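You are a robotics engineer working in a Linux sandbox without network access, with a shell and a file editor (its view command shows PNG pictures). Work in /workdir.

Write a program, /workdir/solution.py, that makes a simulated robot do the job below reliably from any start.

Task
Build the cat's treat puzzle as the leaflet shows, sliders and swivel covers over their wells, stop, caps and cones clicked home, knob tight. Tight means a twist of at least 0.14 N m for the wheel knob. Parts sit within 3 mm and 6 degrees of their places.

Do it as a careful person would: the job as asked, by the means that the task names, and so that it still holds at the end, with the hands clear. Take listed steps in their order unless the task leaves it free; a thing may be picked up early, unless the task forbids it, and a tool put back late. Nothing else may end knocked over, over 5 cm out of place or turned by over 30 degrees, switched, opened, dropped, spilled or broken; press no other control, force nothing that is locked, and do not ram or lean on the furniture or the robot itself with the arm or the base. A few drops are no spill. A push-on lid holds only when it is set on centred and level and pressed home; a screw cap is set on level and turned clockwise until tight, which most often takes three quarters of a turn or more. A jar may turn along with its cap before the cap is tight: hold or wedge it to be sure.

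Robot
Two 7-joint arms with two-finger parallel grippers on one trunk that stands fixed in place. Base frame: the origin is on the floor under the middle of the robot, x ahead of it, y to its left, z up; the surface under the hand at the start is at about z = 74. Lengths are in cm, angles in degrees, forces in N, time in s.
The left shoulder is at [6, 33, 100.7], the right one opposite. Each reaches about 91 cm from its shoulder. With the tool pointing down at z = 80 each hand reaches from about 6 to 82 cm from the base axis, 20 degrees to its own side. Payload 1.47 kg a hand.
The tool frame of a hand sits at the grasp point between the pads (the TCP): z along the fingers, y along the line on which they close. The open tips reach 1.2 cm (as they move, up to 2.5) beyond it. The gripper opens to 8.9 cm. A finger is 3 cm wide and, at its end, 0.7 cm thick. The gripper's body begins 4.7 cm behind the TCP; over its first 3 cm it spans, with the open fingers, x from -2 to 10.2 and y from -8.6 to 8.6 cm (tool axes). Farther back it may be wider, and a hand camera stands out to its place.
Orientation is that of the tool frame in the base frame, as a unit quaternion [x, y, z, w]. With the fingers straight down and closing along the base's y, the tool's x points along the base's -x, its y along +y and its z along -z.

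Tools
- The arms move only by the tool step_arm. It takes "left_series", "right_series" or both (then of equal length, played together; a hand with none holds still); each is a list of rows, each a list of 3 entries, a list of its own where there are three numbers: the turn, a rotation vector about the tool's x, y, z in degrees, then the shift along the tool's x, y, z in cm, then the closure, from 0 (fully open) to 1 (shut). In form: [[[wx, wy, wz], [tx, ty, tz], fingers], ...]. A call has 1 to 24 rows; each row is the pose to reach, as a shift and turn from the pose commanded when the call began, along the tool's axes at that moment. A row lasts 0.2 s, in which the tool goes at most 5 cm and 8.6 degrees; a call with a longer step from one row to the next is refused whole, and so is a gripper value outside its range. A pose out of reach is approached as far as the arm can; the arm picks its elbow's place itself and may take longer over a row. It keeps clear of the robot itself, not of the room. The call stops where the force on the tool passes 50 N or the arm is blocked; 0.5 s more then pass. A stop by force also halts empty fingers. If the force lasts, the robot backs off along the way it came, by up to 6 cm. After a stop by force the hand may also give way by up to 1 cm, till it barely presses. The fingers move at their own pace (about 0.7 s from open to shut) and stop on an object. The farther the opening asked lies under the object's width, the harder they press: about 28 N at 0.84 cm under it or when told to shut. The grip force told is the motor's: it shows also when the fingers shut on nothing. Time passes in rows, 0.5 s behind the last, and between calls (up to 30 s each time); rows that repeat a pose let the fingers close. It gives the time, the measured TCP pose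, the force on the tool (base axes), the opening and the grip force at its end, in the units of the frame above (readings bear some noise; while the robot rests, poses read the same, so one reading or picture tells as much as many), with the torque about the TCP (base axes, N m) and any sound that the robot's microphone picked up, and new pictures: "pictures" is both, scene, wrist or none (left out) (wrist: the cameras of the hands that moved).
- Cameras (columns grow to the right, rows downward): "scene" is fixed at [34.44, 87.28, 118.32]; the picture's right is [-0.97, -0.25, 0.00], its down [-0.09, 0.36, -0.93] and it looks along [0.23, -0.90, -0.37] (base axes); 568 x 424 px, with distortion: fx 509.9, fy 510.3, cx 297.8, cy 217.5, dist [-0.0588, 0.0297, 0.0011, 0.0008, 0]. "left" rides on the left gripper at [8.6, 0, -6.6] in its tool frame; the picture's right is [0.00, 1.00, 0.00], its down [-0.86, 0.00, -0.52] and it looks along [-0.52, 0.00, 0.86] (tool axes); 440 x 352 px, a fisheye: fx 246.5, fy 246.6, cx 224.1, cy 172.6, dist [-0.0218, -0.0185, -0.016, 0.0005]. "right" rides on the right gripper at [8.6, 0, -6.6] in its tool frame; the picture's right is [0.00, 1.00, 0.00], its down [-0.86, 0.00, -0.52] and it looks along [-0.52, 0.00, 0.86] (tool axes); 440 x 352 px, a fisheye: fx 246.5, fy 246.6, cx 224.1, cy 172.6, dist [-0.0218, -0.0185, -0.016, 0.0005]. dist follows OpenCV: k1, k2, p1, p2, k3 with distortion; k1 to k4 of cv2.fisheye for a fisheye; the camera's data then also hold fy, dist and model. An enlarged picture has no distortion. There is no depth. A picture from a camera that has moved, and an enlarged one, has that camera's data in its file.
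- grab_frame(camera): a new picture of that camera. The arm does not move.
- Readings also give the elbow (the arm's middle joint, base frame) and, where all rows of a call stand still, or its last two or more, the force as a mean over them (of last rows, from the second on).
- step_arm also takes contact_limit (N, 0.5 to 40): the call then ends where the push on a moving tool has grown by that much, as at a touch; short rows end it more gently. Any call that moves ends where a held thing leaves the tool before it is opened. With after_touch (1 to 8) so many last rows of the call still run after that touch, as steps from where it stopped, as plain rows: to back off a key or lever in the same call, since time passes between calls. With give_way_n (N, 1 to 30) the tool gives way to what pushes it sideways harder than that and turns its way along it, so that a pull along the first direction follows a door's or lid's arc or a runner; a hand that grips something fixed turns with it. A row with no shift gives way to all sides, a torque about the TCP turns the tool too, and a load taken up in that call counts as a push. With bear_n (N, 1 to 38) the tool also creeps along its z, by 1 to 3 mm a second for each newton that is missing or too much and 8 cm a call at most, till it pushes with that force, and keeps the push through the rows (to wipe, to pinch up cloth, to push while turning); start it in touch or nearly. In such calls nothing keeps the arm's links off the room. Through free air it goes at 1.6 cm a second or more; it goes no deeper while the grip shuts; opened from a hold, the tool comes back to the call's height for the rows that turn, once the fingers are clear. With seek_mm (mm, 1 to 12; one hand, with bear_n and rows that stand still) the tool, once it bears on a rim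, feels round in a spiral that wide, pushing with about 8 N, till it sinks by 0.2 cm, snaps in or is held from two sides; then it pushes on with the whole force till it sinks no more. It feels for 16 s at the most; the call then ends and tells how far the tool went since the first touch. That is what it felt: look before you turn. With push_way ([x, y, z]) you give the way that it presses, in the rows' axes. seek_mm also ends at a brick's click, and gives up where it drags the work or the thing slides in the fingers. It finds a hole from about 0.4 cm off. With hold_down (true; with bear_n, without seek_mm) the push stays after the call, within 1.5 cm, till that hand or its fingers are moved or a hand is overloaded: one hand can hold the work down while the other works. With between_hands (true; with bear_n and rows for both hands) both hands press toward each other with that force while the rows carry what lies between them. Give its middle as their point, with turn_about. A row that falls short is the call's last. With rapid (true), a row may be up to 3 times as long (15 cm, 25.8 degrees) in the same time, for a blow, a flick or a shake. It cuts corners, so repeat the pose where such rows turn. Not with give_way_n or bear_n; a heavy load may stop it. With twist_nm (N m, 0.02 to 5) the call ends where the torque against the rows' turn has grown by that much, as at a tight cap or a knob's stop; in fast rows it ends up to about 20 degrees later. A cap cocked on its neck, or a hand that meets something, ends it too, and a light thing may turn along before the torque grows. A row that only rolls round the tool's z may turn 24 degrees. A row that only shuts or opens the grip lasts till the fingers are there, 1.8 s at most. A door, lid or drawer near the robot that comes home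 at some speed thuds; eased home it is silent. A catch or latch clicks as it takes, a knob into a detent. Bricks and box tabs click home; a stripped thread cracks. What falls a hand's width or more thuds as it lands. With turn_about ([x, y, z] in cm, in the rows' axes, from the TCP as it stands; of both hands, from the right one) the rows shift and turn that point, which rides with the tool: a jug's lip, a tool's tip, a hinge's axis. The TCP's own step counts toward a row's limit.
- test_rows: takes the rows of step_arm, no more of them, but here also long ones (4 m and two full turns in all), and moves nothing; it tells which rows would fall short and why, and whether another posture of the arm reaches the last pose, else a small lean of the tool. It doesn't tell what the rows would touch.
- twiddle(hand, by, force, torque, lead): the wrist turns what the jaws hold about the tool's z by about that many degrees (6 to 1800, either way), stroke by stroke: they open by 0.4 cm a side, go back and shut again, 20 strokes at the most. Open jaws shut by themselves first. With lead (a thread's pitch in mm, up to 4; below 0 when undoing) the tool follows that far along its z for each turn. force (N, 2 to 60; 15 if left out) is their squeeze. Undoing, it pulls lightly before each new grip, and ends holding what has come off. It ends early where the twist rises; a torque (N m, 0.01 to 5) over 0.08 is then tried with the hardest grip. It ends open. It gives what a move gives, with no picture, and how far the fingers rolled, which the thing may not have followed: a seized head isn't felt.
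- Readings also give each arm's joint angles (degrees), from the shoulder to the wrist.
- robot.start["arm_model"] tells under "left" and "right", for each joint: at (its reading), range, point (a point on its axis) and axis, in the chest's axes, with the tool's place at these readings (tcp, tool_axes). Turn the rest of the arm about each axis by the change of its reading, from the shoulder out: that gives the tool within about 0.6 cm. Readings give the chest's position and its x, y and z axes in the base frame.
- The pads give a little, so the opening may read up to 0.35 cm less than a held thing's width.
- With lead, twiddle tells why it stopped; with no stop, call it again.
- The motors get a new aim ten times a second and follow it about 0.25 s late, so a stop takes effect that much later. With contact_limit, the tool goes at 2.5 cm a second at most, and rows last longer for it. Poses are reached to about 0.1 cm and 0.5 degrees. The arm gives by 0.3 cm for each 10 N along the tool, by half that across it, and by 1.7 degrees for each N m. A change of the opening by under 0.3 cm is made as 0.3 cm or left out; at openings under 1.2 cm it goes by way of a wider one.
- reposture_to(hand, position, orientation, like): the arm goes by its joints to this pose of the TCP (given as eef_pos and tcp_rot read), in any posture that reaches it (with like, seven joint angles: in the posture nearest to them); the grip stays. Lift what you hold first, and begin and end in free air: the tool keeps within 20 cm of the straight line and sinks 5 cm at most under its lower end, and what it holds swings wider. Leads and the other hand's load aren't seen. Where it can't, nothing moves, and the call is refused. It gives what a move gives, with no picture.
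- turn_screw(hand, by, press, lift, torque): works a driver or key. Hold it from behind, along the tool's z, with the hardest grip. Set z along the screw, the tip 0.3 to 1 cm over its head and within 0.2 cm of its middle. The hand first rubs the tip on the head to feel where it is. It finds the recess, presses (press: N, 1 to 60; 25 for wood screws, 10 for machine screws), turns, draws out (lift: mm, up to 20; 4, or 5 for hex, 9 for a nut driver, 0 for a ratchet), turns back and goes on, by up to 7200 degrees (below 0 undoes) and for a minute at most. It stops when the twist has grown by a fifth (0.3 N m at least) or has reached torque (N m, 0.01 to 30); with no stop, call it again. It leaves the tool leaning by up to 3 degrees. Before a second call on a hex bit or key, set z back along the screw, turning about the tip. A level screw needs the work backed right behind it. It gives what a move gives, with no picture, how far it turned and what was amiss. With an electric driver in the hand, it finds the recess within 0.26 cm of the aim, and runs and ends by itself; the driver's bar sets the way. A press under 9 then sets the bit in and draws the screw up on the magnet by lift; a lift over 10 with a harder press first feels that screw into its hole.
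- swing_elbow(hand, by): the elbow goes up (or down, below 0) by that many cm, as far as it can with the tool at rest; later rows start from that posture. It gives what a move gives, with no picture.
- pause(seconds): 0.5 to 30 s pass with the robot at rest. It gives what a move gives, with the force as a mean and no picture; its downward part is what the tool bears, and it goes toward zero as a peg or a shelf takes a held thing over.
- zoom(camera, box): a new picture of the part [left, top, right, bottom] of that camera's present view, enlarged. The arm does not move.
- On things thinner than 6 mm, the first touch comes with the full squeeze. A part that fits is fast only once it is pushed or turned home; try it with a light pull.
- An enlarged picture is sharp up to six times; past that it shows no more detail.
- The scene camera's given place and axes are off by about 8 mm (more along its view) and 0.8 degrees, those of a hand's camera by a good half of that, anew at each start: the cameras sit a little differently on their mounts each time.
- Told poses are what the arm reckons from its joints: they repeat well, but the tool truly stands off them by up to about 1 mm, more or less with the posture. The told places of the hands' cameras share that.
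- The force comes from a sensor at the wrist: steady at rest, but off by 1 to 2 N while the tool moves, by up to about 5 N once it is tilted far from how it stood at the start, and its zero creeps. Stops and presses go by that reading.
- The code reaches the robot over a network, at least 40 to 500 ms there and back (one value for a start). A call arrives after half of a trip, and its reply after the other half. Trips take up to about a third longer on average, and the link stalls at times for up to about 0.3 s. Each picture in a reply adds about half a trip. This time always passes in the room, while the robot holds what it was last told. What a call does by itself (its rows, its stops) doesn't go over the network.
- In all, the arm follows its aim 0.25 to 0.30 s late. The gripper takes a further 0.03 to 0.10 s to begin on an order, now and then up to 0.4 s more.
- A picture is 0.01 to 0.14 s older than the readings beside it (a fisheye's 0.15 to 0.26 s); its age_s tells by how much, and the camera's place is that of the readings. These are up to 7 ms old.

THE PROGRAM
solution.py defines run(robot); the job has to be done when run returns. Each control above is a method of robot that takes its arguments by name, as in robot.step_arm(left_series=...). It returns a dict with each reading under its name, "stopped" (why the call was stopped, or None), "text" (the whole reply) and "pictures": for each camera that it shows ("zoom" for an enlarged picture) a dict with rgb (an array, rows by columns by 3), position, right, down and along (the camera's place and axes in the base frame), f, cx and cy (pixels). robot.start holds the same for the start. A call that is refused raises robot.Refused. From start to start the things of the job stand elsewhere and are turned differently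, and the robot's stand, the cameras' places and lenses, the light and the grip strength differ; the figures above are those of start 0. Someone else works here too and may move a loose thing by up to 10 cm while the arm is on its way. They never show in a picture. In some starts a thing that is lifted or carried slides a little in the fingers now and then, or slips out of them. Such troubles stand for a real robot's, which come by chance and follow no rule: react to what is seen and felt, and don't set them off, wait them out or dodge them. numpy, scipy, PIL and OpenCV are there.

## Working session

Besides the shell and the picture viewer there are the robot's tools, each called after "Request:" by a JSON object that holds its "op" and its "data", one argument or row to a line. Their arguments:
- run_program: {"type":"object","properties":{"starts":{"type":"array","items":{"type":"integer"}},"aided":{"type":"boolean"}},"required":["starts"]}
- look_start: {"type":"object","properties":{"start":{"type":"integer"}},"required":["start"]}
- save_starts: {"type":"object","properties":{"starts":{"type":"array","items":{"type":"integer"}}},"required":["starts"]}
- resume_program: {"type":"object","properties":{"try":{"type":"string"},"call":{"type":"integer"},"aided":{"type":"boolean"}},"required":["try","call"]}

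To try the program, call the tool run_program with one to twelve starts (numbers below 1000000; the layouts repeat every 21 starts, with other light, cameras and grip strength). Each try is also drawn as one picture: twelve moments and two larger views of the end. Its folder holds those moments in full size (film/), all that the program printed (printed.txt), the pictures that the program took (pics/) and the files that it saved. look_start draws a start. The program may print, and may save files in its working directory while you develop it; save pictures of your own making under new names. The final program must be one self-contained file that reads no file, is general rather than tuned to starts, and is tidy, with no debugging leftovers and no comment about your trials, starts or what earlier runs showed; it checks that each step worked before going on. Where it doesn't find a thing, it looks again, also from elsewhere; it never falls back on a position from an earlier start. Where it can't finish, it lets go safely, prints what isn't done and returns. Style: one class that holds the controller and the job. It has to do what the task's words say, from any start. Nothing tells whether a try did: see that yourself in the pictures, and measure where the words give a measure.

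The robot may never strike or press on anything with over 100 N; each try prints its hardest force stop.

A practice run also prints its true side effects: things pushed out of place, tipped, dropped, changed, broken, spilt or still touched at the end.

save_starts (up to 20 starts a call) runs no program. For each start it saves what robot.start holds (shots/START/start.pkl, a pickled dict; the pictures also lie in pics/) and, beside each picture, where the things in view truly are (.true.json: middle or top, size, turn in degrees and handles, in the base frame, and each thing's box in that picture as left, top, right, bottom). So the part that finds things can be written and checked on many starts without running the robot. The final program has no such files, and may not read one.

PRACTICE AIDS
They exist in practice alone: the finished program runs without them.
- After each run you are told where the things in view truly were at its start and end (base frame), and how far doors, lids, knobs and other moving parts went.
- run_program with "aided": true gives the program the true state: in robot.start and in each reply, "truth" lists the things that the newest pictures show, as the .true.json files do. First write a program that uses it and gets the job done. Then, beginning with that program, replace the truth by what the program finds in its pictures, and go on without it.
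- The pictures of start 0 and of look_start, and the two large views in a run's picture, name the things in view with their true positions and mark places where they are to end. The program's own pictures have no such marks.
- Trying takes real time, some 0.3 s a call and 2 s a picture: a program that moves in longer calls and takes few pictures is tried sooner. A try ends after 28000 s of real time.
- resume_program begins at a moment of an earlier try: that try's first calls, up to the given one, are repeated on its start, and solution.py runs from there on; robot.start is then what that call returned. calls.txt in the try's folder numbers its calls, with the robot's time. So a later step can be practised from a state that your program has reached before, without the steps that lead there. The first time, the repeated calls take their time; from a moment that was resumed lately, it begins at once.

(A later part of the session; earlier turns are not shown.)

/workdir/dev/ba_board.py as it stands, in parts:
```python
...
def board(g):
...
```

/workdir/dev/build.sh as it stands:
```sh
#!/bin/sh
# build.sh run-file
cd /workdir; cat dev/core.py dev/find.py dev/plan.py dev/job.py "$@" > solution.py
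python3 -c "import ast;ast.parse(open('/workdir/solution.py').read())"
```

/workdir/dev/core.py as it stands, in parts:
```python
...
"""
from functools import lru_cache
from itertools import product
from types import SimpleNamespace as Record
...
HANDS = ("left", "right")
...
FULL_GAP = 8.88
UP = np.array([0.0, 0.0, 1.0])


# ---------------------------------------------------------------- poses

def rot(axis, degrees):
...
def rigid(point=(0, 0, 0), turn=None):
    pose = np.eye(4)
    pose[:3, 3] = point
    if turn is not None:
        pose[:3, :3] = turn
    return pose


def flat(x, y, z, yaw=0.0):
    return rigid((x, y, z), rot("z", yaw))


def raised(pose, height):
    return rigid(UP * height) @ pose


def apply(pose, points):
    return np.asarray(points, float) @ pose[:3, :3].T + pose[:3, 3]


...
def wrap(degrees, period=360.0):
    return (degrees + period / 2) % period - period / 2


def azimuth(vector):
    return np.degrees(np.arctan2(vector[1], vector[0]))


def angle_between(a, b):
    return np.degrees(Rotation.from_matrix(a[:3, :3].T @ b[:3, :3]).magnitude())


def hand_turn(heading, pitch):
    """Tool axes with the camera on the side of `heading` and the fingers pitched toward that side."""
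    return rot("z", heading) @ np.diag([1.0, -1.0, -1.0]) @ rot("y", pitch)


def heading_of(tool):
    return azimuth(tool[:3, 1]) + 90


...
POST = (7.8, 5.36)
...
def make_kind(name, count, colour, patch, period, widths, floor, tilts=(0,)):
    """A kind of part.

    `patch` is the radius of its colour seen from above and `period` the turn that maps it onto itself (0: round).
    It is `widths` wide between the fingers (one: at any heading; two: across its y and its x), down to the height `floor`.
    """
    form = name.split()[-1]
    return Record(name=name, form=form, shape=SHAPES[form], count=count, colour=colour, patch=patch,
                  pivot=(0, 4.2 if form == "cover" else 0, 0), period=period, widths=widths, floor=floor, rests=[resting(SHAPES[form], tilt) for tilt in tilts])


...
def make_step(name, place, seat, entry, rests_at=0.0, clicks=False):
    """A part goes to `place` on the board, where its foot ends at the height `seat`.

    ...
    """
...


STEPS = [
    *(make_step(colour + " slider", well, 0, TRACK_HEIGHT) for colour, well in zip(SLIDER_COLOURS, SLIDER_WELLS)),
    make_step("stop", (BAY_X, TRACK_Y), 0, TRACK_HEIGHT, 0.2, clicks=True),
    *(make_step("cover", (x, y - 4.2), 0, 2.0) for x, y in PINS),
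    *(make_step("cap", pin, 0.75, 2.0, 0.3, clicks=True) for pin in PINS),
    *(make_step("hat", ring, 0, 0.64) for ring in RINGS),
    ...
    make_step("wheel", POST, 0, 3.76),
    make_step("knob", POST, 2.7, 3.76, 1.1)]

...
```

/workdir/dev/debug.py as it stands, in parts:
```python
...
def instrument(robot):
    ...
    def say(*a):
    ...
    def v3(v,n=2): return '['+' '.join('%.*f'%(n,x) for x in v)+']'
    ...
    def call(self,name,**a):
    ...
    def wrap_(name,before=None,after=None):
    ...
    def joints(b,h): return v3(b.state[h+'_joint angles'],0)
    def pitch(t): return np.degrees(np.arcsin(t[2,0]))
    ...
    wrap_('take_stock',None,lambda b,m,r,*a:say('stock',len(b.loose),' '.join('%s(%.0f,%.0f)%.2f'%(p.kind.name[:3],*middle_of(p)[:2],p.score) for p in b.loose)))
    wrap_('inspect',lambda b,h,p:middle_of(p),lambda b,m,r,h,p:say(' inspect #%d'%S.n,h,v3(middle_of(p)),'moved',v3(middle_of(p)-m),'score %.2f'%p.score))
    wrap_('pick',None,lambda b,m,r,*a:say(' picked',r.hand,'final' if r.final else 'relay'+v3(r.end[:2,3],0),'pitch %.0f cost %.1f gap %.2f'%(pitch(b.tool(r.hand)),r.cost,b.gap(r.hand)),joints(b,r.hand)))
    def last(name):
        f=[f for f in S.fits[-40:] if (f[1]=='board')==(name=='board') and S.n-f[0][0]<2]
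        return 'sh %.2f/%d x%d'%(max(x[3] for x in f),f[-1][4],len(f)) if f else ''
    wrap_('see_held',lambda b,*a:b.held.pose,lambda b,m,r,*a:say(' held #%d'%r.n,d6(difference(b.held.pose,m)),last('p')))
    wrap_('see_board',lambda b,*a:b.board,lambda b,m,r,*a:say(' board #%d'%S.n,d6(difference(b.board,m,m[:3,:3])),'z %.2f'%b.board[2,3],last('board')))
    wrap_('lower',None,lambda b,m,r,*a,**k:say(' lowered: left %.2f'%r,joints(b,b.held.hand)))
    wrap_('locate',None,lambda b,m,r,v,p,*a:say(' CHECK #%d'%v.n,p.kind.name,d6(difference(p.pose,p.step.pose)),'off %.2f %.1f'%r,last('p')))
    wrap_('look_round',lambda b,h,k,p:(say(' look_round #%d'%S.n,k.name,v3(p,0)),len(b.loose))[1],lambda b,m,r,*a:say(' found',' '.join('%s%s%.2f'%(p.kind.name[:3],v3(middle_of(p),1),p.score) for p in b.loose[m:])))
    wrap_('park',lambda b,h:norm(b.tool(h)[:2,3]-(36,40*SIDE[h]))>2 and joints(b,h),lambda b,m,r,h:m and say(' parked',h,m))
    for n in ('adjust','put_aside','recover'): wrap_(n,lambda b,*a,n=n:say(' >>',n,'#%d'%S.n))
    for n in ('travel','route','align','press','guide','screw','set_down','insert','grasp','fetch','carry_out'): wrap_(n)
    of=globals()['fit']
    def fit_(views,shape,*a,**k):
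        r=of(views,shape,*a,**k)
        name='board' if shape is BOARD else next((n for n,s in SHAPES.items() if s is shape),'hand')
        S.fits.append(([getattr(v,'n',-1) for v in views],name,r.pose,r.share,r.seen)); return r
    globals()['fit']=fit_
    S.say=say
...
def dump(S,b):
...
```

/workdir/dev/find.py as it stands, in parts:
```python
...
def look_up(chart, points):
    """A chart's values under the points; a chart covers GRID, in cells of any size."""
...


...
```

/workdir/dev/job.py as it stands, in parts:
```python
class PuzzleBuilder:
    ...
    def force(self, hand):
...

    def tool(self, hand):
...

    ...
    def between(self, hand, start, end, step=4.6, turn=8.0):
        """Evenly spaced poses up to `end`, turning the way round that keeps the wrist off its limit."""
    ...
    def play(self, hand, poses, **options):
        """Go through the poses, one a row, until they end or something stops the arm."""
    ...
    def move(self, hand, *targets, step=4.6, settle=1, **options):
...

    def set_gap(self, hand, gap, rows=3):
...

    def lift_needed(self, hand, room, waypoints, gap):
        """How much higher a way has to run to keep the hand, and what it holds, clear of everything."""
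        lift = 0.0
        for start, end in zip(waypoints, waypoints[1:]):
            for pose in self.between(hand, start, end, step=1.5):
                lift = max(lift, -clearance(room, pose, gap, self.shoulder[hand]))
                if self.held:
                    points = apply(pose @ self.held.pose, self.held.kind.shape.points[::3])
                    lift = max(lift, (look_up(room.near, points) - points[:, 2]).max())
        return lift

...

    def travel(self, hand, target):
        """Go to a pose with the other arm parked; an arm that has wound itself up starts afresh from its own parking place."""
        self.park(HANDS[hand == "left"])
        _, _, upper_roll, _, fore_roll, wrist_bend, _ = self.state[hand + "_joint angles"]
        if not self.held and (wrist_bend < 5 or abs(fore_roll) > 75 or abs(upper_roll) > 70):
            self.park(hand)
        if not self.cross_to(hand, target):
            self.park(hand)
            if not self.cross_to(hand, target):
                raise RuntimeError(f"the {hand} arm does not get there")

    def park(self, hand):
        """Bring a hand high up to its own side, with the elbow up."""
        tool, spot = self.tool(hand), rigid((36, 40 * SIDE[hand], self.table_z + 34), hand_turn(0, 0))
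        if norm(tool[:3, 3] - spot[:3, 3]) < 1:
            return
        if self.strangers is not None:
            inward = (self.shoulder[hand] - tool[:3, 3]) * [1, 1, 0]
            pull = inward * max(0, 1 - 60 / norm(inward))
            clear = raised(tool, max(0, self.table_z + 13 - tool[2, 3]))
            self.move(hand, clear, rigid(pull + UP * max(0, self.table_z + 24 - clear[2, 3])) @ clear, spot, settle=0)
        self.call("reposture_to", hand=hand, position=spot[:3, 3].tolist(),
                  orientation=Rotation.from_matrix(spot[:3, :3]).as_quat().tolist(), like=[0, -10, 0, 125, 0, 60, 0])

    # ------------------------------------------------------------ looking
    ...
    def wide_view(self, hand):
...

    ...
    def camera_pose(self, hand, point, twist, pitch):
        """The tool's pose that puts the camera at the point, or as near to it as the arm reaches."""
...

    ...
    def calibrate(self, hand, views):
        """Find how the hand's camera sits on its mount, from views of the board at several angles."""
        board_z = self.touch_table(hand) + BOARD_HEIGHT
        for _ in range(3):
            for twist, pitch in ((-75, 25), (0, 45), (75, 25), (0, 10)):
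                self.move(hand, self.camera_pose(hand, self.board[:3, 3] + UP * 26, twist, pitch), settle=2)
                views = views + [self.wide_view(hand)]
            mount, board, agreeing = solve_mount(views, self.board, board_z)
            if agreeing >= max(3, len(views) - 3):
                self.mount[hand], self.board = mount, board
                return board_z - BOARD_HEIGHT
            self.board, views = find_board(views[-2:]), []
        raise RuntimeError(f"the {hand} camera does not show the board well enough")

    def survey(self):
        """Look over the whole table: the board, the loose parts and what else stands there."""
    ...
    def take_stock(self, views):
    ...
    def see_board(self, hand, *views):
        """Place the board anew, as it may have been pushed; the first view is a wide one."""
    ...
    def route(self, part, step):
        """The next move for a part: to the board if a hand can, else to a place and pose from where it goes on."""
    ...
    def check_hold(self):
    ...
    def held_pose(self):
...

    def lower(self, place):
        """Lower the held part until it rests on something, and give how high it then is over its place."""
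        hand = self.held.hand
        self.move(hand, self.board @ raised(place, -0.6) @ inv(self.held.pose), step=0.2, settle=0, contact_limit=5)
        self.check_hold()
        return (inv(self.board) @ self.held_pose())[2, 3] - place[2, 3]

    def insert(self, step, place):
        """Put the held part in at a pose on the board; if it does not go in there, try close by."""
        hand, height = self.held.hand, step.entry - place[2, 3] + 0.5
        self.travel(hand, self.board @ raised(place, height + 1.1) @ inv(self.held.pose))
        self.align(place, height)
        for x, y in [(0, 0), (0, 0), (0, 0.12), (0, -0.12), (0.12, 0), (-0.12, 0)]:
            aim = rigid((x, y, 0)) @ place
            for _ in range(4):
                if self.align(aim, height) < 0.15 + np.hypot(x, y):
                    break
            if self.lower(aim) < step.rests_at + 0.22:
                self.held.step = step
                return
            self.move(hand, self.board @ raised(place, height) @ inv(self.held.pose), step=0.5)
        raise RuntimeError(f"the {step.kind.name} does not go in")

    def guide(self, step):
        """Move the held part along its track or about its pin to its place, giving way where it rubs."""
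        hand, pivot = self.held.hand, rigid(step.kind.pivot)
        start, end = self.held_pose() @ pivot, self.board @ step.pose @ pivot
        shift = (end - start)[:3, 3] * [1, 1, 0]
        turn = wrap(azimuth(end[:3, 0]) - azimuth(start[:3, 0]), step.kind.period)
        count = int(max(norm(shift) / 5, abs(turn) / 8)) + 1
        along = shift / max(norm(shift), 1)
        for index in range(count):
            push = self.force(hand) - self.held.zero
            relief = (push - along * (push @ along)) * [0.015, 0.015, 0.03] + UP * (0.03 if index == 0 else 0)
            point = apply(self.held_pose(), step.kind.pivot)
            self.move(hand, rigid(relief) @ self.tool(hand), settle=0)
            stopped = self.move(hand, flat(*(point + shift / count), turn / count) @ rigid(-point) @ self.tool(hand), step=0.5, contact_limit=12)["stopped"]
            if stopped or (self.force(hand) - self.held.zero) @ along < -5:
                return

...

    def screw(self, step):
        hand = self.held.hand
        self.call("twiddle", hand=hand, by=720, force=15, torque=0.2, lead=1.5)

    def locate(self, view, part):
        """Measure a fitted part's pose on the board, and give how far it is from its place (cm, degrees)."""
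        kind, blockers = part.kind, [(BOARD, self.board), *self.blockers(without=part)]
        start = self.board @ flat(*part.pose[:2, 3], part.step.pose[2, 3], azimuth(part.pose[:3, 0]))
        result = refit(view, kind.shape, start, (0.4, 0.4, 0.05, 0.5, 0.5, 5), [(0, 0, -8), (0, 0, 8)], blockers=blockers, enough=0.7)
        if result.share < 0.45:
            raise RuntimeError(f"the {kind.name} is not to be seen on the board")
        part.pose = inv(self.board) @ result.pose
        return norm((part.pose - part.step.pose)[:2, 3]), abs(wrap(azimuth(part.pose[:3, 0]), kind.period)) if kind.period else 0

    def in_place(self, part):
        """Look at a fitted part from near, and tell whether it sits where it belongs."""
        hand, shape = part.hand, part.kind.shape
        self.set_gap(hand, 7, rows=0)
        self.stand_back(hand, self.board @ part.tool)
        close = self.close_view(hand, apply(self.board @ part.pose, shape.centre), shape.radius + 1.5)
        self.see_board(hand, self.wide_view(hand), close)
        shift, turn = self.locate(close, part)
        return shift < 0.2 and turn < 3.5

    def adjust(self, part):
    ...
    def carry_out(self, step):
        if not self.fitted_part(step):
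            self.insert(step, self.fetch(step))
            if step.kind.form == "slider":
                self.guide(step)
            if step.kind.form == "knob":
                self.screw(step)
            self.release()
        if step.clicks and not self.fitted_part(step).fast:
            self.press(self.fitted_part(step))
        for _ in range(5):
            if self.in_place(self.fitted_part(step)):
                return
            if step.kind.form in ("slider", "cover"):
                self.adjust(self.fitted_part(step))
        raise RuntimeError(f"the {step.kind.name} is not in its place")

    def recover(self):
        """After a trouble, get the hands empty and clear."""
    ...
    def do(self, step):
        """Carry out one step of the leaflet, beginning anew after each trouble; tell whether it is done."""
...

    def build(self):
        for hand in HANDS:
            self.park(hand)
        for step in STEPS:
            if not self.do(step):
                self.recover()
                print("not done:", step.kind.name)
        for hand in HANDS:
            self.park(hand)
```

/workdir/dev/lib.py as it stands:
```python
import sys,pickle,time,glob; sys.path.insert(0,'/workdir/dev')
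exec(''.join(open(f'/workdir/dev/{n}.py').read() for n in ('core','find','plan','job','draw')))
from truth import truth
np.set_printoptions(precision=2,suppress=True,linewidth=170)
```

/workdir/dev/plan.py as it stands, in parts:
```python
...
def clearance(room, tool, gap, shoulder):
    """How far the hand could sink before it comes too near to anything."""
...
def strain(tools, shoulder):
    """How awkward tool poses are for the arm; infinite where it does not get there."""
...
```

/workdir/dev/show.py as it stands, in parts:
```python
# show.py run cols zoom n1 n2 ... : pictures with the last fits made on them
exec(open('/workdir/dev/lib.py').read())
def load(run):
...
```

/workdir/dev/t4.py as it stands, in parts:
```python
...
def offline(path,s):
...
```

```bash
cd /workdir && cat > dev/ed.py <<'EOF'
def sub(path, old, new, count=1):
    path='/workdir/dev/'+path+'.py'; s=open(path).read()
    assert old in s, (path, old[:60])
    open(path,'w').write(s.replace(old,new,count))
def cut(path, start, end, new):
    path='/workdir/dev/'+path+'.py'; s=open(path).read(); i=s.index(start); j=s.index(end,i) if end else len(s)
    open(path,'w').write(s[:i]+new+s[j:])
EOF
python3 - <<'EOF'
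exec(open('/workdir/dev/ed.py').read())
cut('job','    def lift_needed','    def travel','''    def over_everything(self, hand, room, waypoints):
        """The way along the waypoints, lifted just enough to keep the hand and what it holds clear, and its greatest lift."""
        gap = max(self.gap(hand), FULL_GAP * (1 - self.closure[hand]))
        poses = waypoints[:1] + [pose for ends in zip(waypoints, waypoints[1:]) for pose in self.between(hand, *ends, 1.5, 4)]
        lifts = np.array([-clearance(room, pose, gap, self.shoulder[hand]) for pose in poses]).clip(0)
        if self.held:
            points = np.array([apply(pose @ self.held.pose, self.held.kind.shape.points[::3]) for pose in poses])
            lifts = np.maximum(lifts, (look_up(room.near, points) - points[..., 2]).max(1))
        apart = np.abs(np.subtract.outer(*[np.arange(len(poses))] * 2))
        lifts = (lifts - 1.2 * (apart - 1).clip(0)).max(1)
        kept = sorted({*range(0, len(poses), 2), len(poses) - 1})
        return [raised(poses[i], lifts[i]) for i in kept if i or lifts[0] > 0], lifts.max()

    def cross_to(self, hand, target):
        """Go to a pose over everything that lies in the way, or round it if it is tall; tell whether the tool got there."""
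        room, start = self.room(), self.tool(hand)
        room.near = np.maximum(room.far + 0.9, self.table_z + 3.2)
        way, lift = self.over_everything(hand, room, [start, target])
        if lift > 8:
            inner = [rigid((self.shoulder[hand] - pose[:3, 3]) * [0.2, 0.2, 0]) @ pose for pose in (start, target)]
            detour, lower_lift = self.over_everything(hand, room, [start, *inner, target])
            way = detour if lower_lift < lift - 2 else way
        reply = self.move(hand, *way, target)
        if reply["stopped"]:
            raise RuntimeError(f"the {hand} arm was {reply['stopped']}")
        return norm(self.tool(hand)[:3, 3] - target[:3, 3]) < 0.5 and angle_between(self.tool(hand), target) < 2

''')
sub('job','''        self.call("reposture_to", hand=hand, position=spot[:3, 3].tolist(),
                  orientation=Rotation.from_matrix(spot[:3, :3]).as_quat().tolist(), like=[0, -10, 0, 125, 0, 60, 0])
''','''        for out, up, heading in product((0, 10), (0, 8), (0, 60, -60)):
            with suppress(self.robot.Refused):
                self.call("reposture_to", hand=hand, position=(spot[:3, 3] + (out, 0, up)).tolist(),
                          orientation=Rotation.from_matrix(hand_turn(heading, 0)).as_quat().tolist(), like=[0, -10, 0, 125, 0, 60, 0])
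                break
        if norm(self.tool(hand)[:3, 3] - spot[:3, 3]) > 1:
            self.move(hand, spot)
''')
sub('core','from functools import','from contextlib import suppress\nfrom functools import')
sub('job','((-75, 25), (0, 45), (75, 25), (0, 10))','((-75, 25), (-20, 5), (20, 15), (75, 25))')
cut('job','    def lower(self','    def insert(','''    def lower(self, step, place):
        """Lower the held part onto a pose on the board, giving way sideways where it catches; tell whether it went in."""
        hand, before = self.held.hand, np.inf
        self.move(hand, self.board @ raised(place, -0.6) @ inv(self.held.pose), step=0.2, settle=0, contact_limit=4)
        for _ in range(8):
            self.check_hold()
            left, push = (inv(self.board) @ self.held_pose())[2, 3] - place[2, 3], self.force(hand) - self.held.zero
            if left < step.rests_at + 0.22 and (before == np.inf or push[2] > 2):
                self.move(hand, rigid(push * GIVE) @ self.tool(hand), settle=0)
                return True
            if push[2] > step.kind.bears:
                break
            self.move(hand, rigid(push * [0.02, 0.02, 0] - UP * (0.15 if push[2] > 2 else 0.3)) @ self.tool(hand), settle=0)
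            before = left
        self.move(hand, rigid((self.force(hand) - self.held.zero) * GIVE) @ self.tool(hand), settle=0)
        return False

''')
sub('job','if self.lower(aim) < step.rests_at + 0.22:','if self.lower(step, aim):')
sub('job','* [0.015, 0.015, 0.03] + UP','* GIVE + UP')
sub('core','''UP = np.array([0.0, 0.0, 1.0])
''','''UP = np.array([0.0, 0.0, 1.0])
GIVE = np.array([0.015, 0.015, 0.03])  # how far the arm gives for each newton
THREAD_PITCH = 0.15
TIGHT = 0.21  # N m, with a margin over the 0.14 that the knob needs
''')
sub('core','''else 0, 0), period=period,''','''else 0, 0), bears=5 if form == "cover" else 11, period=period,''')
sub('core','make_step("cap", pin, 0.75, 2.0, 0.3','make_step("cap", pin, 0.78, 2.0, 0.25')
sub('core','make_step("knob", POST, 2.7, 3.76, 1.1)','make_step("knob", POST, 2.7, 3.76, 0.92)')
cut('job','    def screw(self','    def locate(','''    def twist(self, hand, axis):
        """The torque on the tool about the upright line through a point."""
        return self.state[hand + "_torque"][2] + np.cross(self.tool(hand)[:3, 3] - axis, self.force(hand))[2] / 100

    def tighten(self, hand, axis, zero):
        """Turn the held knob on in small steps while its twist keeps growing, and tell whether it is tight."""
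        last = 0.0
        for count in range(16):
            twist = self.twist(hand, axis) - zero
            if twist > TIGHT and last > TIGHT - 0.05:
                return True
            if count > 3 and max(twist, last) < 0.05:
                break
            last = twist
            self.move(hand, swung(self.tool(hand), axis, -3 if twist < TIGHT else -1))
        return False

    def screw(self):
        """Turn the held knob clockwise about its upright axis, stroke by stroke, until it is tight."""
        hand, room, shoulder, start = self.held.hand, self.room(), self.shoulder[self.held.hand], self.tool(self.held.hand)
        axis, wide = apply(start, self.held.pose[:3, 3] * [1, 0, 1]), self.held.width + 1.0

        def can_reach(angle):
            pose = swung(start, axis, angle)
            return strain(pose, shoulder) < 1.5 + strain(start, shoulder) * 2 and clearance(room, raised(pose, -0.9), wide, shoulder) > -0.3

        first, last = (max([0, *takewhile(can_reach, range(0, 75 * way, 5 * way))], key=abs) for way in (1, -1))
        angle, turned, zero = 0, 0, self.twist(hand, axis)
        while turned < 9 * 360 and first > last:
            sunk = min(turned * THREAD_PITCH / 360, 1.0)
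            stroke = [raised(swung(start, axis, a), -sunk - (angle - a) * THREAD_PITCH / 360) for a in np.linspace(angle, last, 2 + (angle - last) // 7)]
            self.play(hand, stroke, twist_nm=0.08)
            self.check_hold()
            reached = wrap(heading_of(self.tool(hand)) - heading_of(start))
            turned += angle - reached
            if (self.state["stopped"] or self.twist(hand, axis) - zero > 0.08) and self.tighten(hand, axis, zero):
                self.held.pose = inv(self.tool(hand)) @ raised(self.held_pose(), 0)
                self.clicked = True
                return
            self.set_gap(hand, wide, rows=2)
            self.move(hand, raised(swung(start, axis, first), -min(turned * THREAD_PITCH / 360, 1.0)), settle=0)
            angle, zero = first, self.twist(hand, axis)
            self.set_gap(hand, 0, rows=3)
            self.check_hold()
        raise RuntimeError("the knob does not get tight")

''')
sub('job','''                self.held.pose = inv(self.tool(hand)) @ raised(self.held_pose(), 0)
''','')
sub('job','self.screw(step)','self.screw()')
sub('core','from itertools import product','from itertools import product, takewhile')
sub('core','''def apply(pose''','''def swung(pose, point, degrees):
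    """The pose turned about the upright line through a point."""
    return flat(*point, degrees) @ rigid(-point) @ pose


def apply(pose''')
sub('job','''flat(*(point + shift / count), turn / count) @ rigid(-point) @ self.tool(hand)''','''rigid(shift / count) @ swung(self.tool(hand), point, turn / count)''')
cut('job','    def build(self',None,'''    def review(self):
        """Look over the built puzzle from above, and give the steps whose parts do not show in their places."""
        hand = min(HANDS, key=lambda hand: norm(self.board[:3, 3] - self.shoulder[hand]))
        self.set_gap(hand, FULL_GAP, rows=0)
        views = []
        for x in (-8, 7):
            self.travel(hand, self.camera_pose(hand, apply(self.board, (x, 0, 23)), 0, 15))
            views.append(self.wide_view(hand))
        self.see_board(hand, *views)
        doubtful = []
        for part in self.fitted:
            try:
                good = self.locate(views[int(part.step.pose[0, 3] > 0)], part)
            except RuntimeError:
                good = False
            doubtful += [] if good else [part.step]
        return doubtful

    def build(self):
        for hand in HANDS:
            self.park(hand)
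        for step in STEPS:
            if not self.do(step):
                with suppress(RuntimeError):
                    self.recover()
                print("not done:", step.kind.name)
        for step in self.review():
            if not self.do(step):
                print("not done:", step.kind.name)
        for hand in HANDS:
            self.park(hand)
''')
sub('job','''and give how far it is from its place (cm, degrees)."""''','''and tell whether it is in its place."""''')
sub('job','''        return norm((part.pose - part.step.pose)[:2, 3]), abs(wrap(azimuth(part.pose[:3, 0]), kind.period)) if kind.period else 0
''','''        return norm((part.pose - part.step.pose)[:2, 3]) < 0.2 and (not kind.period or abs(wrap(azimuth(part.pose[:3, 0]), kind.period)) < 3.5)
''')
sub('job','''        shift, turn = self.locate(close, part)
        return shift < 0.2 and turn < 3.5
''','''        return self.locate(close, part)
''')
sub('debug',"'off %.2f %.1f'%r","r")
sub('debug',"""wrap_('lower',None,lambda b,m,r,*a,**k:say(' lowered: left %.2f'%r,joints(b,b.held.hand)))""",
"""wrap_('lower',lambda b,*a:(b.tool(b.held.hand),S.n),lambda b,m,r,s,p:say(' LOWERED',s.kind.name,r,'left %.2f'%((inv(b.board)@b.held_pose())[2,3]-p[2,3]),'calls',S.n-m[1],'gave(tool)',v3(((b.tool(b.held.hand)-m[0])[:3,3]@hand_turn(heading_of(m[0]),0))[:2]),'board',v3(((b.tool(b.held.hand)-m[0])[:3,3]@b.board[:3,:3])[:2]),'pitch %.0f'%pitch(m[0]),joints(b,b.held.hand)))
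    wrap_('twist',None,lambda b,m,r,*a:say('   twist %.2f'%r) if abs(r)>.06 else None)""")
sub('debug',"    for n in ('adjust',","    for n in ('review','screw','adjust',")
EOF
cat > dev/run_full.py <<'EOF'
def run(robot):
    S=instrument(robot); b=PuzzleBuilder(robot); t=time.time()
    import builtins
    globals()['print']=lambda *a,**k:(builtins.print(*a,**k) if 'file' in k or 'rouble' not in str(a[0]) else None)
    try: b.build()
    except Exception: S.say(traceback.format_exc()); print('CRASH')
    finally:
        S.say('END calls',S.n,'real %.0f cpu %.0f'%(time.time()-t,time.process_time())); dump(S,b)
EOF
dev/build.sh dev/debug.py dev/run_full.py; python3 -c "import pyflakes" ; python3 - <<'EOF'
# smoke test of path planning and screw range with a fake robot
exec(open('/workdir/dev/t4.py').read().split("if __name__")[0])
b,W=offline('runs/007_start28/survey.pkl',28); b.take_stock(W)
room=b.room(); room.near=np.maximum(room.far+.9,77.2)
p=b.loose[0]; pl=b.route(p,STEPS[11]); b.held=Record(kind=p.kind,pose=inv(pl.hold)); b.loose=b.loose[1:]
t=time.time(); way,l=b.over_everything(pl.hand,room,[raised(p.pose@pl.hold,1.5),raised(pl.end@pl.hold,2.3)]); print(l,time.time()-t,np.array([w[:3,3] for w in way]))
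EOF
```

```text
2.2087803207660954 0.004042863845825195 [[ 56.15 -19.57  81.46]
 [ 57.66 -17.    81.62]
 [ 59.17 -14.43  81.87]
 [ 60.68 -11.86  81.98]
 [ 62.18  -9.3   81.98]
 [ 63.69  -6.73  81.98]
 [ 65.2   -4.16  81.98]
 [ 66.71  -1.6   81.98]
 [ 68.22   0.97  81.98]
 [ 69.73   3.54  81.98]
 [ 71.24   6.11  82.28]]Traceback (most recent call last):
  File "<string>", line 1, in <module>
    import pyflakes
ModuleNotFoundError: No module named 'pyflakes'
```

```bash
cd /workdir && python3 - <<'EOF'
exec(open('/workdir/dev/ed.py').read())
cut('job','    def lower(self','    def insert(','''    def lower(self, step, place):
        """Lower the held part onto a pose on the board, giving way sideways where it catches; tell whether it went in."""
        hand = self.held.hand

        def left():
            return (inv(self.board) @ self.held_pose())[2, 3] - place[2, 3] - step.rests_at

        def push():
            return self.force(hand) - self.held.zero

        for count in range(7):
            if count == 0 or push()[2] < 1.5:
                self.move(hand, raised(self.tool(hand), -left() - 0.7), step=0.2, settle=0, contact_limit=4)
            self.check_hold()
            if push()[2] > step.kind.bears or left() < 0.22 and step.kind.form != "knob":
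                break
            self.move(hand, rigid(push() * [0.02, 0.02, 0] - UP * 0.2) @ self.tool(hand), settle=0)
        if norm(push()) > 2:
            self.move(hand, rigid(push() * GIVE) @ self.tool(hand), settle=0)
        return left() < 0.22

''')
sub('core','GIVE = np.array([0.015, 0.015, 0.03])','GIVE = np.array([0.018, 0.018, 0.04])')
EOF
dev/build.sh dev/debug.py dev/run_full.py; free -m
```

```text
               total        used        free      shared  buff/cache   available
Mem:            3984         297        3606          13         299        3687
Swap:              0           0           0
```

Request:
{"op": "run_program", "data": {
  "starts": [0,2,3,6,7,10]
}}

```text
start 0: the program ran to its end; ended at 1485 s after 981 calls; force stops 0; side effects: none; picture: runs/011_start0/film.png
truly, at the start (base frame, cm): puzzle board middle [46.0, -0.3, 77.0], turned 7.0 degrees; red slider middle [44.6, 27.1, 75.3], turned 121.0 degrees; yellow slider middle [68.1, 13.8, 75.3], turned 50.0 degrees; green slider middle [59.8, 25.3, 75.3], turned 105.0 degrees; blue slider middle [71.7, 0.0, 75.3], turned -160.0 degrees; swivel cover middle [38.7, 16.6, 75.2], turned -90.0 degrees; swivel cover middle [68.9, 38.6, 75.2], turned 172.0 degrees; swivel cover middle [74.9, 19.2, 75.2], turned -4.0 degrees; treat hat middle [70.5, -32.7, 75.4], turned -1.0 degrees; treat hat middle [43.5, -20.1, 75.4], turned 62.0 degrees; treat wheel middle [49.3, -30.9, 75.3], turned -91.0 degrees; track stop middle [67.3, -13.0, 75.3], turned -87.0 degrees; pin cap middle [67.4, 30.8, 74.8], turned -109.0 degrees; pin cap middle [83.2, 28.8, 74.8], turned -100.0 degrees; pin cap middle [73.6, 31.3, 74.8], turned 25.0 degrees; paw cone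 middle [30.7, -29.5, 75.1], turned 46.0 degrees
truly, at the end (base frame, cm): puzzle board middle [42.1, -0.9, 77.0], turned 0.0 degrees; red slider middle [30.0, -8.3, 77.5], turned 0.0 degrees; yellow slider middle [34.0, -8.4, 77.5], turned 0.0 degrees; green slider middle [38.0, -8.3, 77.5], turned 180.0 degrees; blue slider middle [42.0, -8.4, 77.5], turned 180.0 degrees; swivel cover middle [34.8, 5.2, 77.4], turned 0.0 degrees; swivel cover middle [39.6, 5.1, 77.4], turned 0.0 degrees; swivel cover middle [30.0, 5.3, 77.4], turned 1.0 degrees; treat hat middle [36.6, -2.1, 77.6], turned 45.0 degrees; treat hat middle [30.4, -2.1, 77.6], turned 91.0 degrees; treat wheel middle [50.0, 4.5, 77.5], turned -64.0 degrees; track stop middle [50.9, -8.4, 77.5], turned -180.0 degrees; pin cap middle [34.7, 7.6, 77.8], turned -149.0 degrees; pin cap middle [29.9, 7.6, 77.8], turned 132.0 degrees; pin cap middle [39.5, 7.5, 77.8], turned -21.0 degrees; paw cone middle [55.3, -2.8, 78.2], turned -134.0 degrees
not done: green slider

start 2: the program ran to its end; ended at 1790 s after 1428 calls; force stops 0; side effects: none; picture: runs/011_start2/film.png
truly, at the start (base frame, cm): puzzle board middle [59.0, 0.8, 77.0], turned -5.0 degrees; red slider middle [55.7, 24.4, 75.3], turned -155.0 degrees; yellow slider middle [70.7, 20.6, 75.3], turned -27.0 degrees; green slider middle [81.3, 34.9, 75.3], turned -164.0 degrees; blue slider middle [38.6, 10.4, 75.3], turned -141.0 degrees; swivel cover middle [75.1, 48.7, 75.2], turned 9.0 degrees; swivel cover middle [63.9, 40.0, 75.2], turned 13.0 degrees; swivel cover middle [68.4, 30.2, 75.2], turned -154.0 degrees; treat hat middle [79.4, -33.8, 75.4], turned -156.0 degrees; treat hat middle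 [76.1, -22.2, 75.4], turned 68.0 degrees; treat wheel middle [63.7, -26.4, 75.3], turned -179.0 degrees; track stop middle [47.8, -24.6, 75.3], turned -115.0 degrees; pin cap middle [31.9, 34.1, 74.8], turned 77.0 degrees; pin cap middle [46.7, 23.6, 74.8], turned 148.0 degrees; pin cap middle [54.7, 30.8, 74.8], turned 151.0 degrees; paw cone middle [49.5, -19.0, 75.1], turned 2.0 degrees
truly, at the end (base frame, cm): 
not done: green slider
not done: cap

start 3: the program ran to its end; ended at 1980 s after 1210 calls; force stops 0; side effects: none; picture: runs/011_start3/film.png
truly, at the start (base frame, cm): puzzle board middle [47.8, -5.4, 77.0], turned 5.0 degrees; red slider middle [71.5, -4.9, 75.3], turned -14.0 degrees; yellow slider middle [56.1, 34.3, 75.3], turned 33.0 degrees; green slider middle [84.4, 23.8, 75.3], turned 104.0 degrees; blue slider middle [44.0, 19.6, 75.3], turned -19.0 degrees; swivel cover middle [69.6, 10.7, 75.2], turned 159.0 degrees; swivel cover middle [66.4, 37.0, 75.2], turned -160.0 degrees; swivel cover middle [61.8, 22.3, 75.2], turned -74.0 degrees; treat hat middle [87.8, -31.1, 75.4], turned 13.0 degrees; treat hat middle [58.1, -40.0, 75.4], turned 163.0 degrees; treat wheel middle [42.7, -42.7, 75.3], turned -65.0 degrees; track stop middle [72.7, -35.5, 75.3], turned -104.0 degrees; pin cap middle [70.3, 28.0, 74.8], turned -140.0 degrees; pin cap middle [62.1, 16.0, 74.8], turned -105.0 degrees; pin cap middle [69.3, 19.4, 74.8], turned 169.0 degrees; paw cone middle [71.8, -21.3, 75.1], turned -148.0 degrees
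truly, at the end (base frame, cm): puzzle board middle [43.1, -5.2, 77.0], turned -1.0 degrees; red slider middle [30.8, -12.5, 77.5], turned -1.0 degrees; yellow slider middle [34.8, -12.6, 77.5], turned -1.0 degrees; green slider middle [38.8, -12.7, 77.5], turned 179.0 degrees; blue slider middle [42.9, -12.8, 77.5], turned -1.0 degrees; swivel cover middle [31.1, 1.0, 77.4], turned 0.0 degrees; swivel cover middle [40.7, 0.8, 77.4], turned 0.0 degrees; swivel cover middle [35.9, 0.9, 77.4], turned 1.0 degrees; treat hat middle [31.3, -6.4, 77.6], turned 106.0 degrees; treat hat middle [37.5, -6.5, 77.6], turned -169.0 degrees; treat wheel middle [51.0, 0.0, 77.5], turned -20.0 degrees; track stop middle [51.8, -12.9, 77.5], turned 179.0 degrees; pin cap middle [40.6, 3.2, 77.8], turned 178.0 degrees; pin cap middle [35.8, 3.3, 77.8], turned -118.0 degrees; pin cap middle [31.0, 3.4, 77.8], turned 143.0 degrees; paw cone middle [47.8, -7.1, 78.2], turned 3.0 degrees
not done: red slider
not done: red slider

start 6: the program ran to its end; ended at 3231 s after 2457 calls; force stops 11, the hardest at 61 N; side effects: none; picture: runs/011_start6/film.png
truly, at the start (base frame, cm): puzzle board middle [66.0, 4.5, 77.0], turned -90.0 degrees; red slider middle [69.2, 34.2, 75.3], turned 124.0 degrees; yellow slider middle [75.0, 25.6, 75.3], turned 24.0 degrees; green slider middle [46.2, 16.1, 75.3], turned -66.0 degrees; blue slider middle [46.2, 39.8, 75.3], turned -105.0 degrees; swivel cover middle [36.9, 27.5, 75.2], turned 103.0 degrees; swivel cover middle [92.0, 30.8, 75.2], turned -119.0 degrees; swivel cover middle [37.9, 13.6, 75.2], turned -24.0 degrees; treat hat middle [45.4, 4.2, 75.4], turned -4.0 degrees; treat hat middle [50.2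, -24.5, 75.4], turned 147.0 degrees; treat wheel middle [58.9, -24.9, 75.3], turned 179.0 degrees; track stop middle [36.0, -9.7, 75.3], turned 77.0 degrees; pin cap middle [64.5, 47.1, 74.8], turned -126.0 degrees; pin cap middle [67.5, 28.5, 74.8], turned 75.0 degrees; pin cap middle [73.2, 50.6, 74.8], turned 24.0 degrees; paw cone middle [70.9, -15.6, 75.1], turned 62.0 degrees
truly, at the end (base frame, cm): puzzle board middle [71.8, 7.6, 77.0], turned -99.0 degrees; red slider middle [66.3, 20.4, 77.5], turned 81.0 degrees; yellow slider middle [65.4, 15.2, 77.5], turned -99.0 degrees; green slider middle [52.2, 7.9, 75.3], turned -65.0 degrees; blue slider middle [52.4, -4.0, 75.3], turned 159.0 degrees; swivel cover middle [79.7, 18.7, 77.4], turned -100.0 degrees; swivel cover middle [78.9, 14.0, 77.4], turned -99.0 degrees; swivel cover middle [78.2, 9.2, 77.4], turned -100.0 degrees; treat hat middle [71.5, 13.3, 77.6], turned -14.0 degrees; treat hat middle [72.4, 19.5, 77.6], turned -174.0 degrees; treat wheel middle [75.9, -1.0, 77.5], turned -163.0 degrees; track stop middle [56.2, -11.9, 75.3], turned 18.0 degrees; pin cap middle [80.5, 8.8, 77.8], turned -105.0 degrees; pin cap middle [82.0, 18.3, 77.8], turned 110.0 degrees; pin cap middle [81.3, 13.5, 77.8], turned 76.0 degrees; paw cone middle [68.6, -1.0, 78.2], turned -165.0 degrees
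not done: yellow slider
not done: green slider
not done: blue slider
not done: stop

start 7: the program ran to its end; ended at 1567 s after 901 calls; force stops 0; side effects: none; picture: runs/011_start7/film.png
truly, at the start (base frame, cm): puzzle board middle [72.5, -5.9, 77.0], turned -91.0 degrees; red slider middle [51.8, 4.3, 75.3], turned -131.0 degrees; yellow slider middle [55.0, 12.9, 75.3], turned -160.0 degrees; green slider middle [88.1, 25.8, 75.3], turned 83.0 degrees; blue slider middle [58.0, 22.3, 75.3], turned 157.0 degrees; swivel cover middle [72.5, 33.8, 75.2], turned -46.0 degrees; swivel cover middle [50.8, 36.3, 75.2], turned -155.0 degrees; swivel cover middle [68.4, 16.9, 75.2], turned -100.0 degrees; treat hat middle [59.6, -28.3, 75.4], turned -146.0 degrees; treat hat middle [56.2, -19.8, 75.4], turned -1.0 degrees; treat wheel middle [84.6, -35.9, 75.3], turned -172.0 degrees; track stop middle [75.2, -30.6, 75.3], turned -122.0 degrees; pin cap middle [78.8, 17.4, 74.8], turned -148.0 degrees; pin cap middle [77.7, 22.6, 74.8], turned 6.0 degrees; pin cap middle [46.0, 18.9, 74.8], turned -5.0 degrees; paw cone middle [50.8, -14.3, 75.1], turned 10.0 degrees
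truly, at the end (base frame, cm): puzzle board middle [72.5, -6.0, 77.0], turned -91.0 degrees; red slider middle [65.3, 5.9, 77.5], turned -92.0 degrees; yellow slider middle [65.1, 0.7, 77.5], turned -91.0 degrees; green slider middle [65.0, -4.2, 77.5], turned 89.0 degrees; blue slider middle [64.9, -9.5, 77.5], turned 88.0 degrees; swivel cover middle [78.6, -3.5, 77.4], turned -92.0 degrees; swivel cover middle [78.8, 6.1, 77.4], turned -91.0 degrees; swivel cover middle [78.7, 1.2, 77.4], turned -91.0 degrees; treat hat middle [71.4, -0.4, 77.6], turned -163.0 degrees; treat hat middle [71.5, 5.8, 77.6], turned 25.0 degrees; treat wheel middle [77.7, -13.9, 77.5], turned -155.0 degrees; track stop middle [64.8, -14.7, 77.5], turned -91.0 degrees; pin cap middle [81.2, 6.0, 77.8], turned 166.0 degrees; pin cap middle [81.0, -3.6, 77.8], turned 36.0 degrees; pin cap middle [81.1, 1.2, 77.8], turned 85.0 degrees; paw cone middle [70.7, -6.6, 78.2], turned -90.0 degrees
not done: cone
not done: cone
not done: cone

start 10: the program ran to its end; ended at 3388 s after 2351 calls; force stops 2, the hardest at 56 N; side effects: none; picture: runs/011_start10/film.png
truly, at the start (base frame, cm): puzzle board middle [71.6, 3.7, 77.0], turned -90.0 degrees; red slider middle [77.7, 35.1, 75.3], turned -25.0 degrees; yellow slider middle [51.3, 29.5, 75.3], turned 20.0 degrees; green slider middle [58.9, 27.6, 75.3], turned -100.0 degrees; blue slider middle [69.9, 50.1, 75.3], turned 48.0 degrees; swivel cover middle [53.8, 8.0, 75.2], turned 10.0 degrees; swivel cover middle [71.8, 24.7, 75.2], turned -42.0 degrees; swivel cover middle [85.7, 33.2, 75.2], turned 6.0 degrees; treat hat middle [58.5, -42.4, 75.4], turned -38.0 degrees; treat hat middle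 [77.1, -17.9, 75.4], turned 32.0 degrees; treat wheel middle [66.3, -27.8, 75.3], turned 127.0 degrees; track stop middle [46.2, 0.7, 75.3], turned -50.0 degrees; pin cap middle [63.7, 44.8, 74.8], turned 148.0 degrees; pin cap middle [80.8, 23.3, 74.8], turned 179.0 degrees; pin cap middle [47.9, 10.5, 74.8], turned -79.0 degrees; paw cone middle [88.4, -26.3, 75.1], turned -157.0 degrees
truly, at the end (base frame, cm): puzzle board middle [71.5, 3.8, 77.0], turned -97.0 degrees; red slider middle [65.6, 16.3, 77.5], turned -97.0 degrees; yellow slider middle [64.9, 11.1, 77.5], turned -97.0 degrees; green slider middle [64.3, 6.0, 77.5], turned -98.0 degrees; blue slider middle [56.1, -11.9, 75.3], turned 21.0 degrees; swivel cover middle [79.0, 15.2, 77.4], turned -97.0 degrees; swivel cover middle [78.5, 10.5, 77.4], turned -97.0 degrees; swivel cover middle [77.9, 5.6, 77.4], turned -97.0 degrees; treat hat middle [71.0, 9.5, 77.6], turned -61.0 degrees; treat hat middle [71.7, 15.7, 77.6], turned 10.0 degrees; treat wheel middle [76.0, -4.5, 77.5], turned 87.0 degrees; track stop middle [44.3, -4.2, 75.3], turned -46.0 degrees; pin cap middle [80.8, 10.1, 77.8], turned 56.0 degrees; pin cap middle [80.2, 5.4, 77.8], turned -142.0 degrees; pin cap middle [81.3, 14.9, 77.8], turned 2.0 degrees; paw cone middle [69.2, -0.7, 78.2], turned 26.0 degrees
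not done: green slider
not done: blue slider
not done: stop
```

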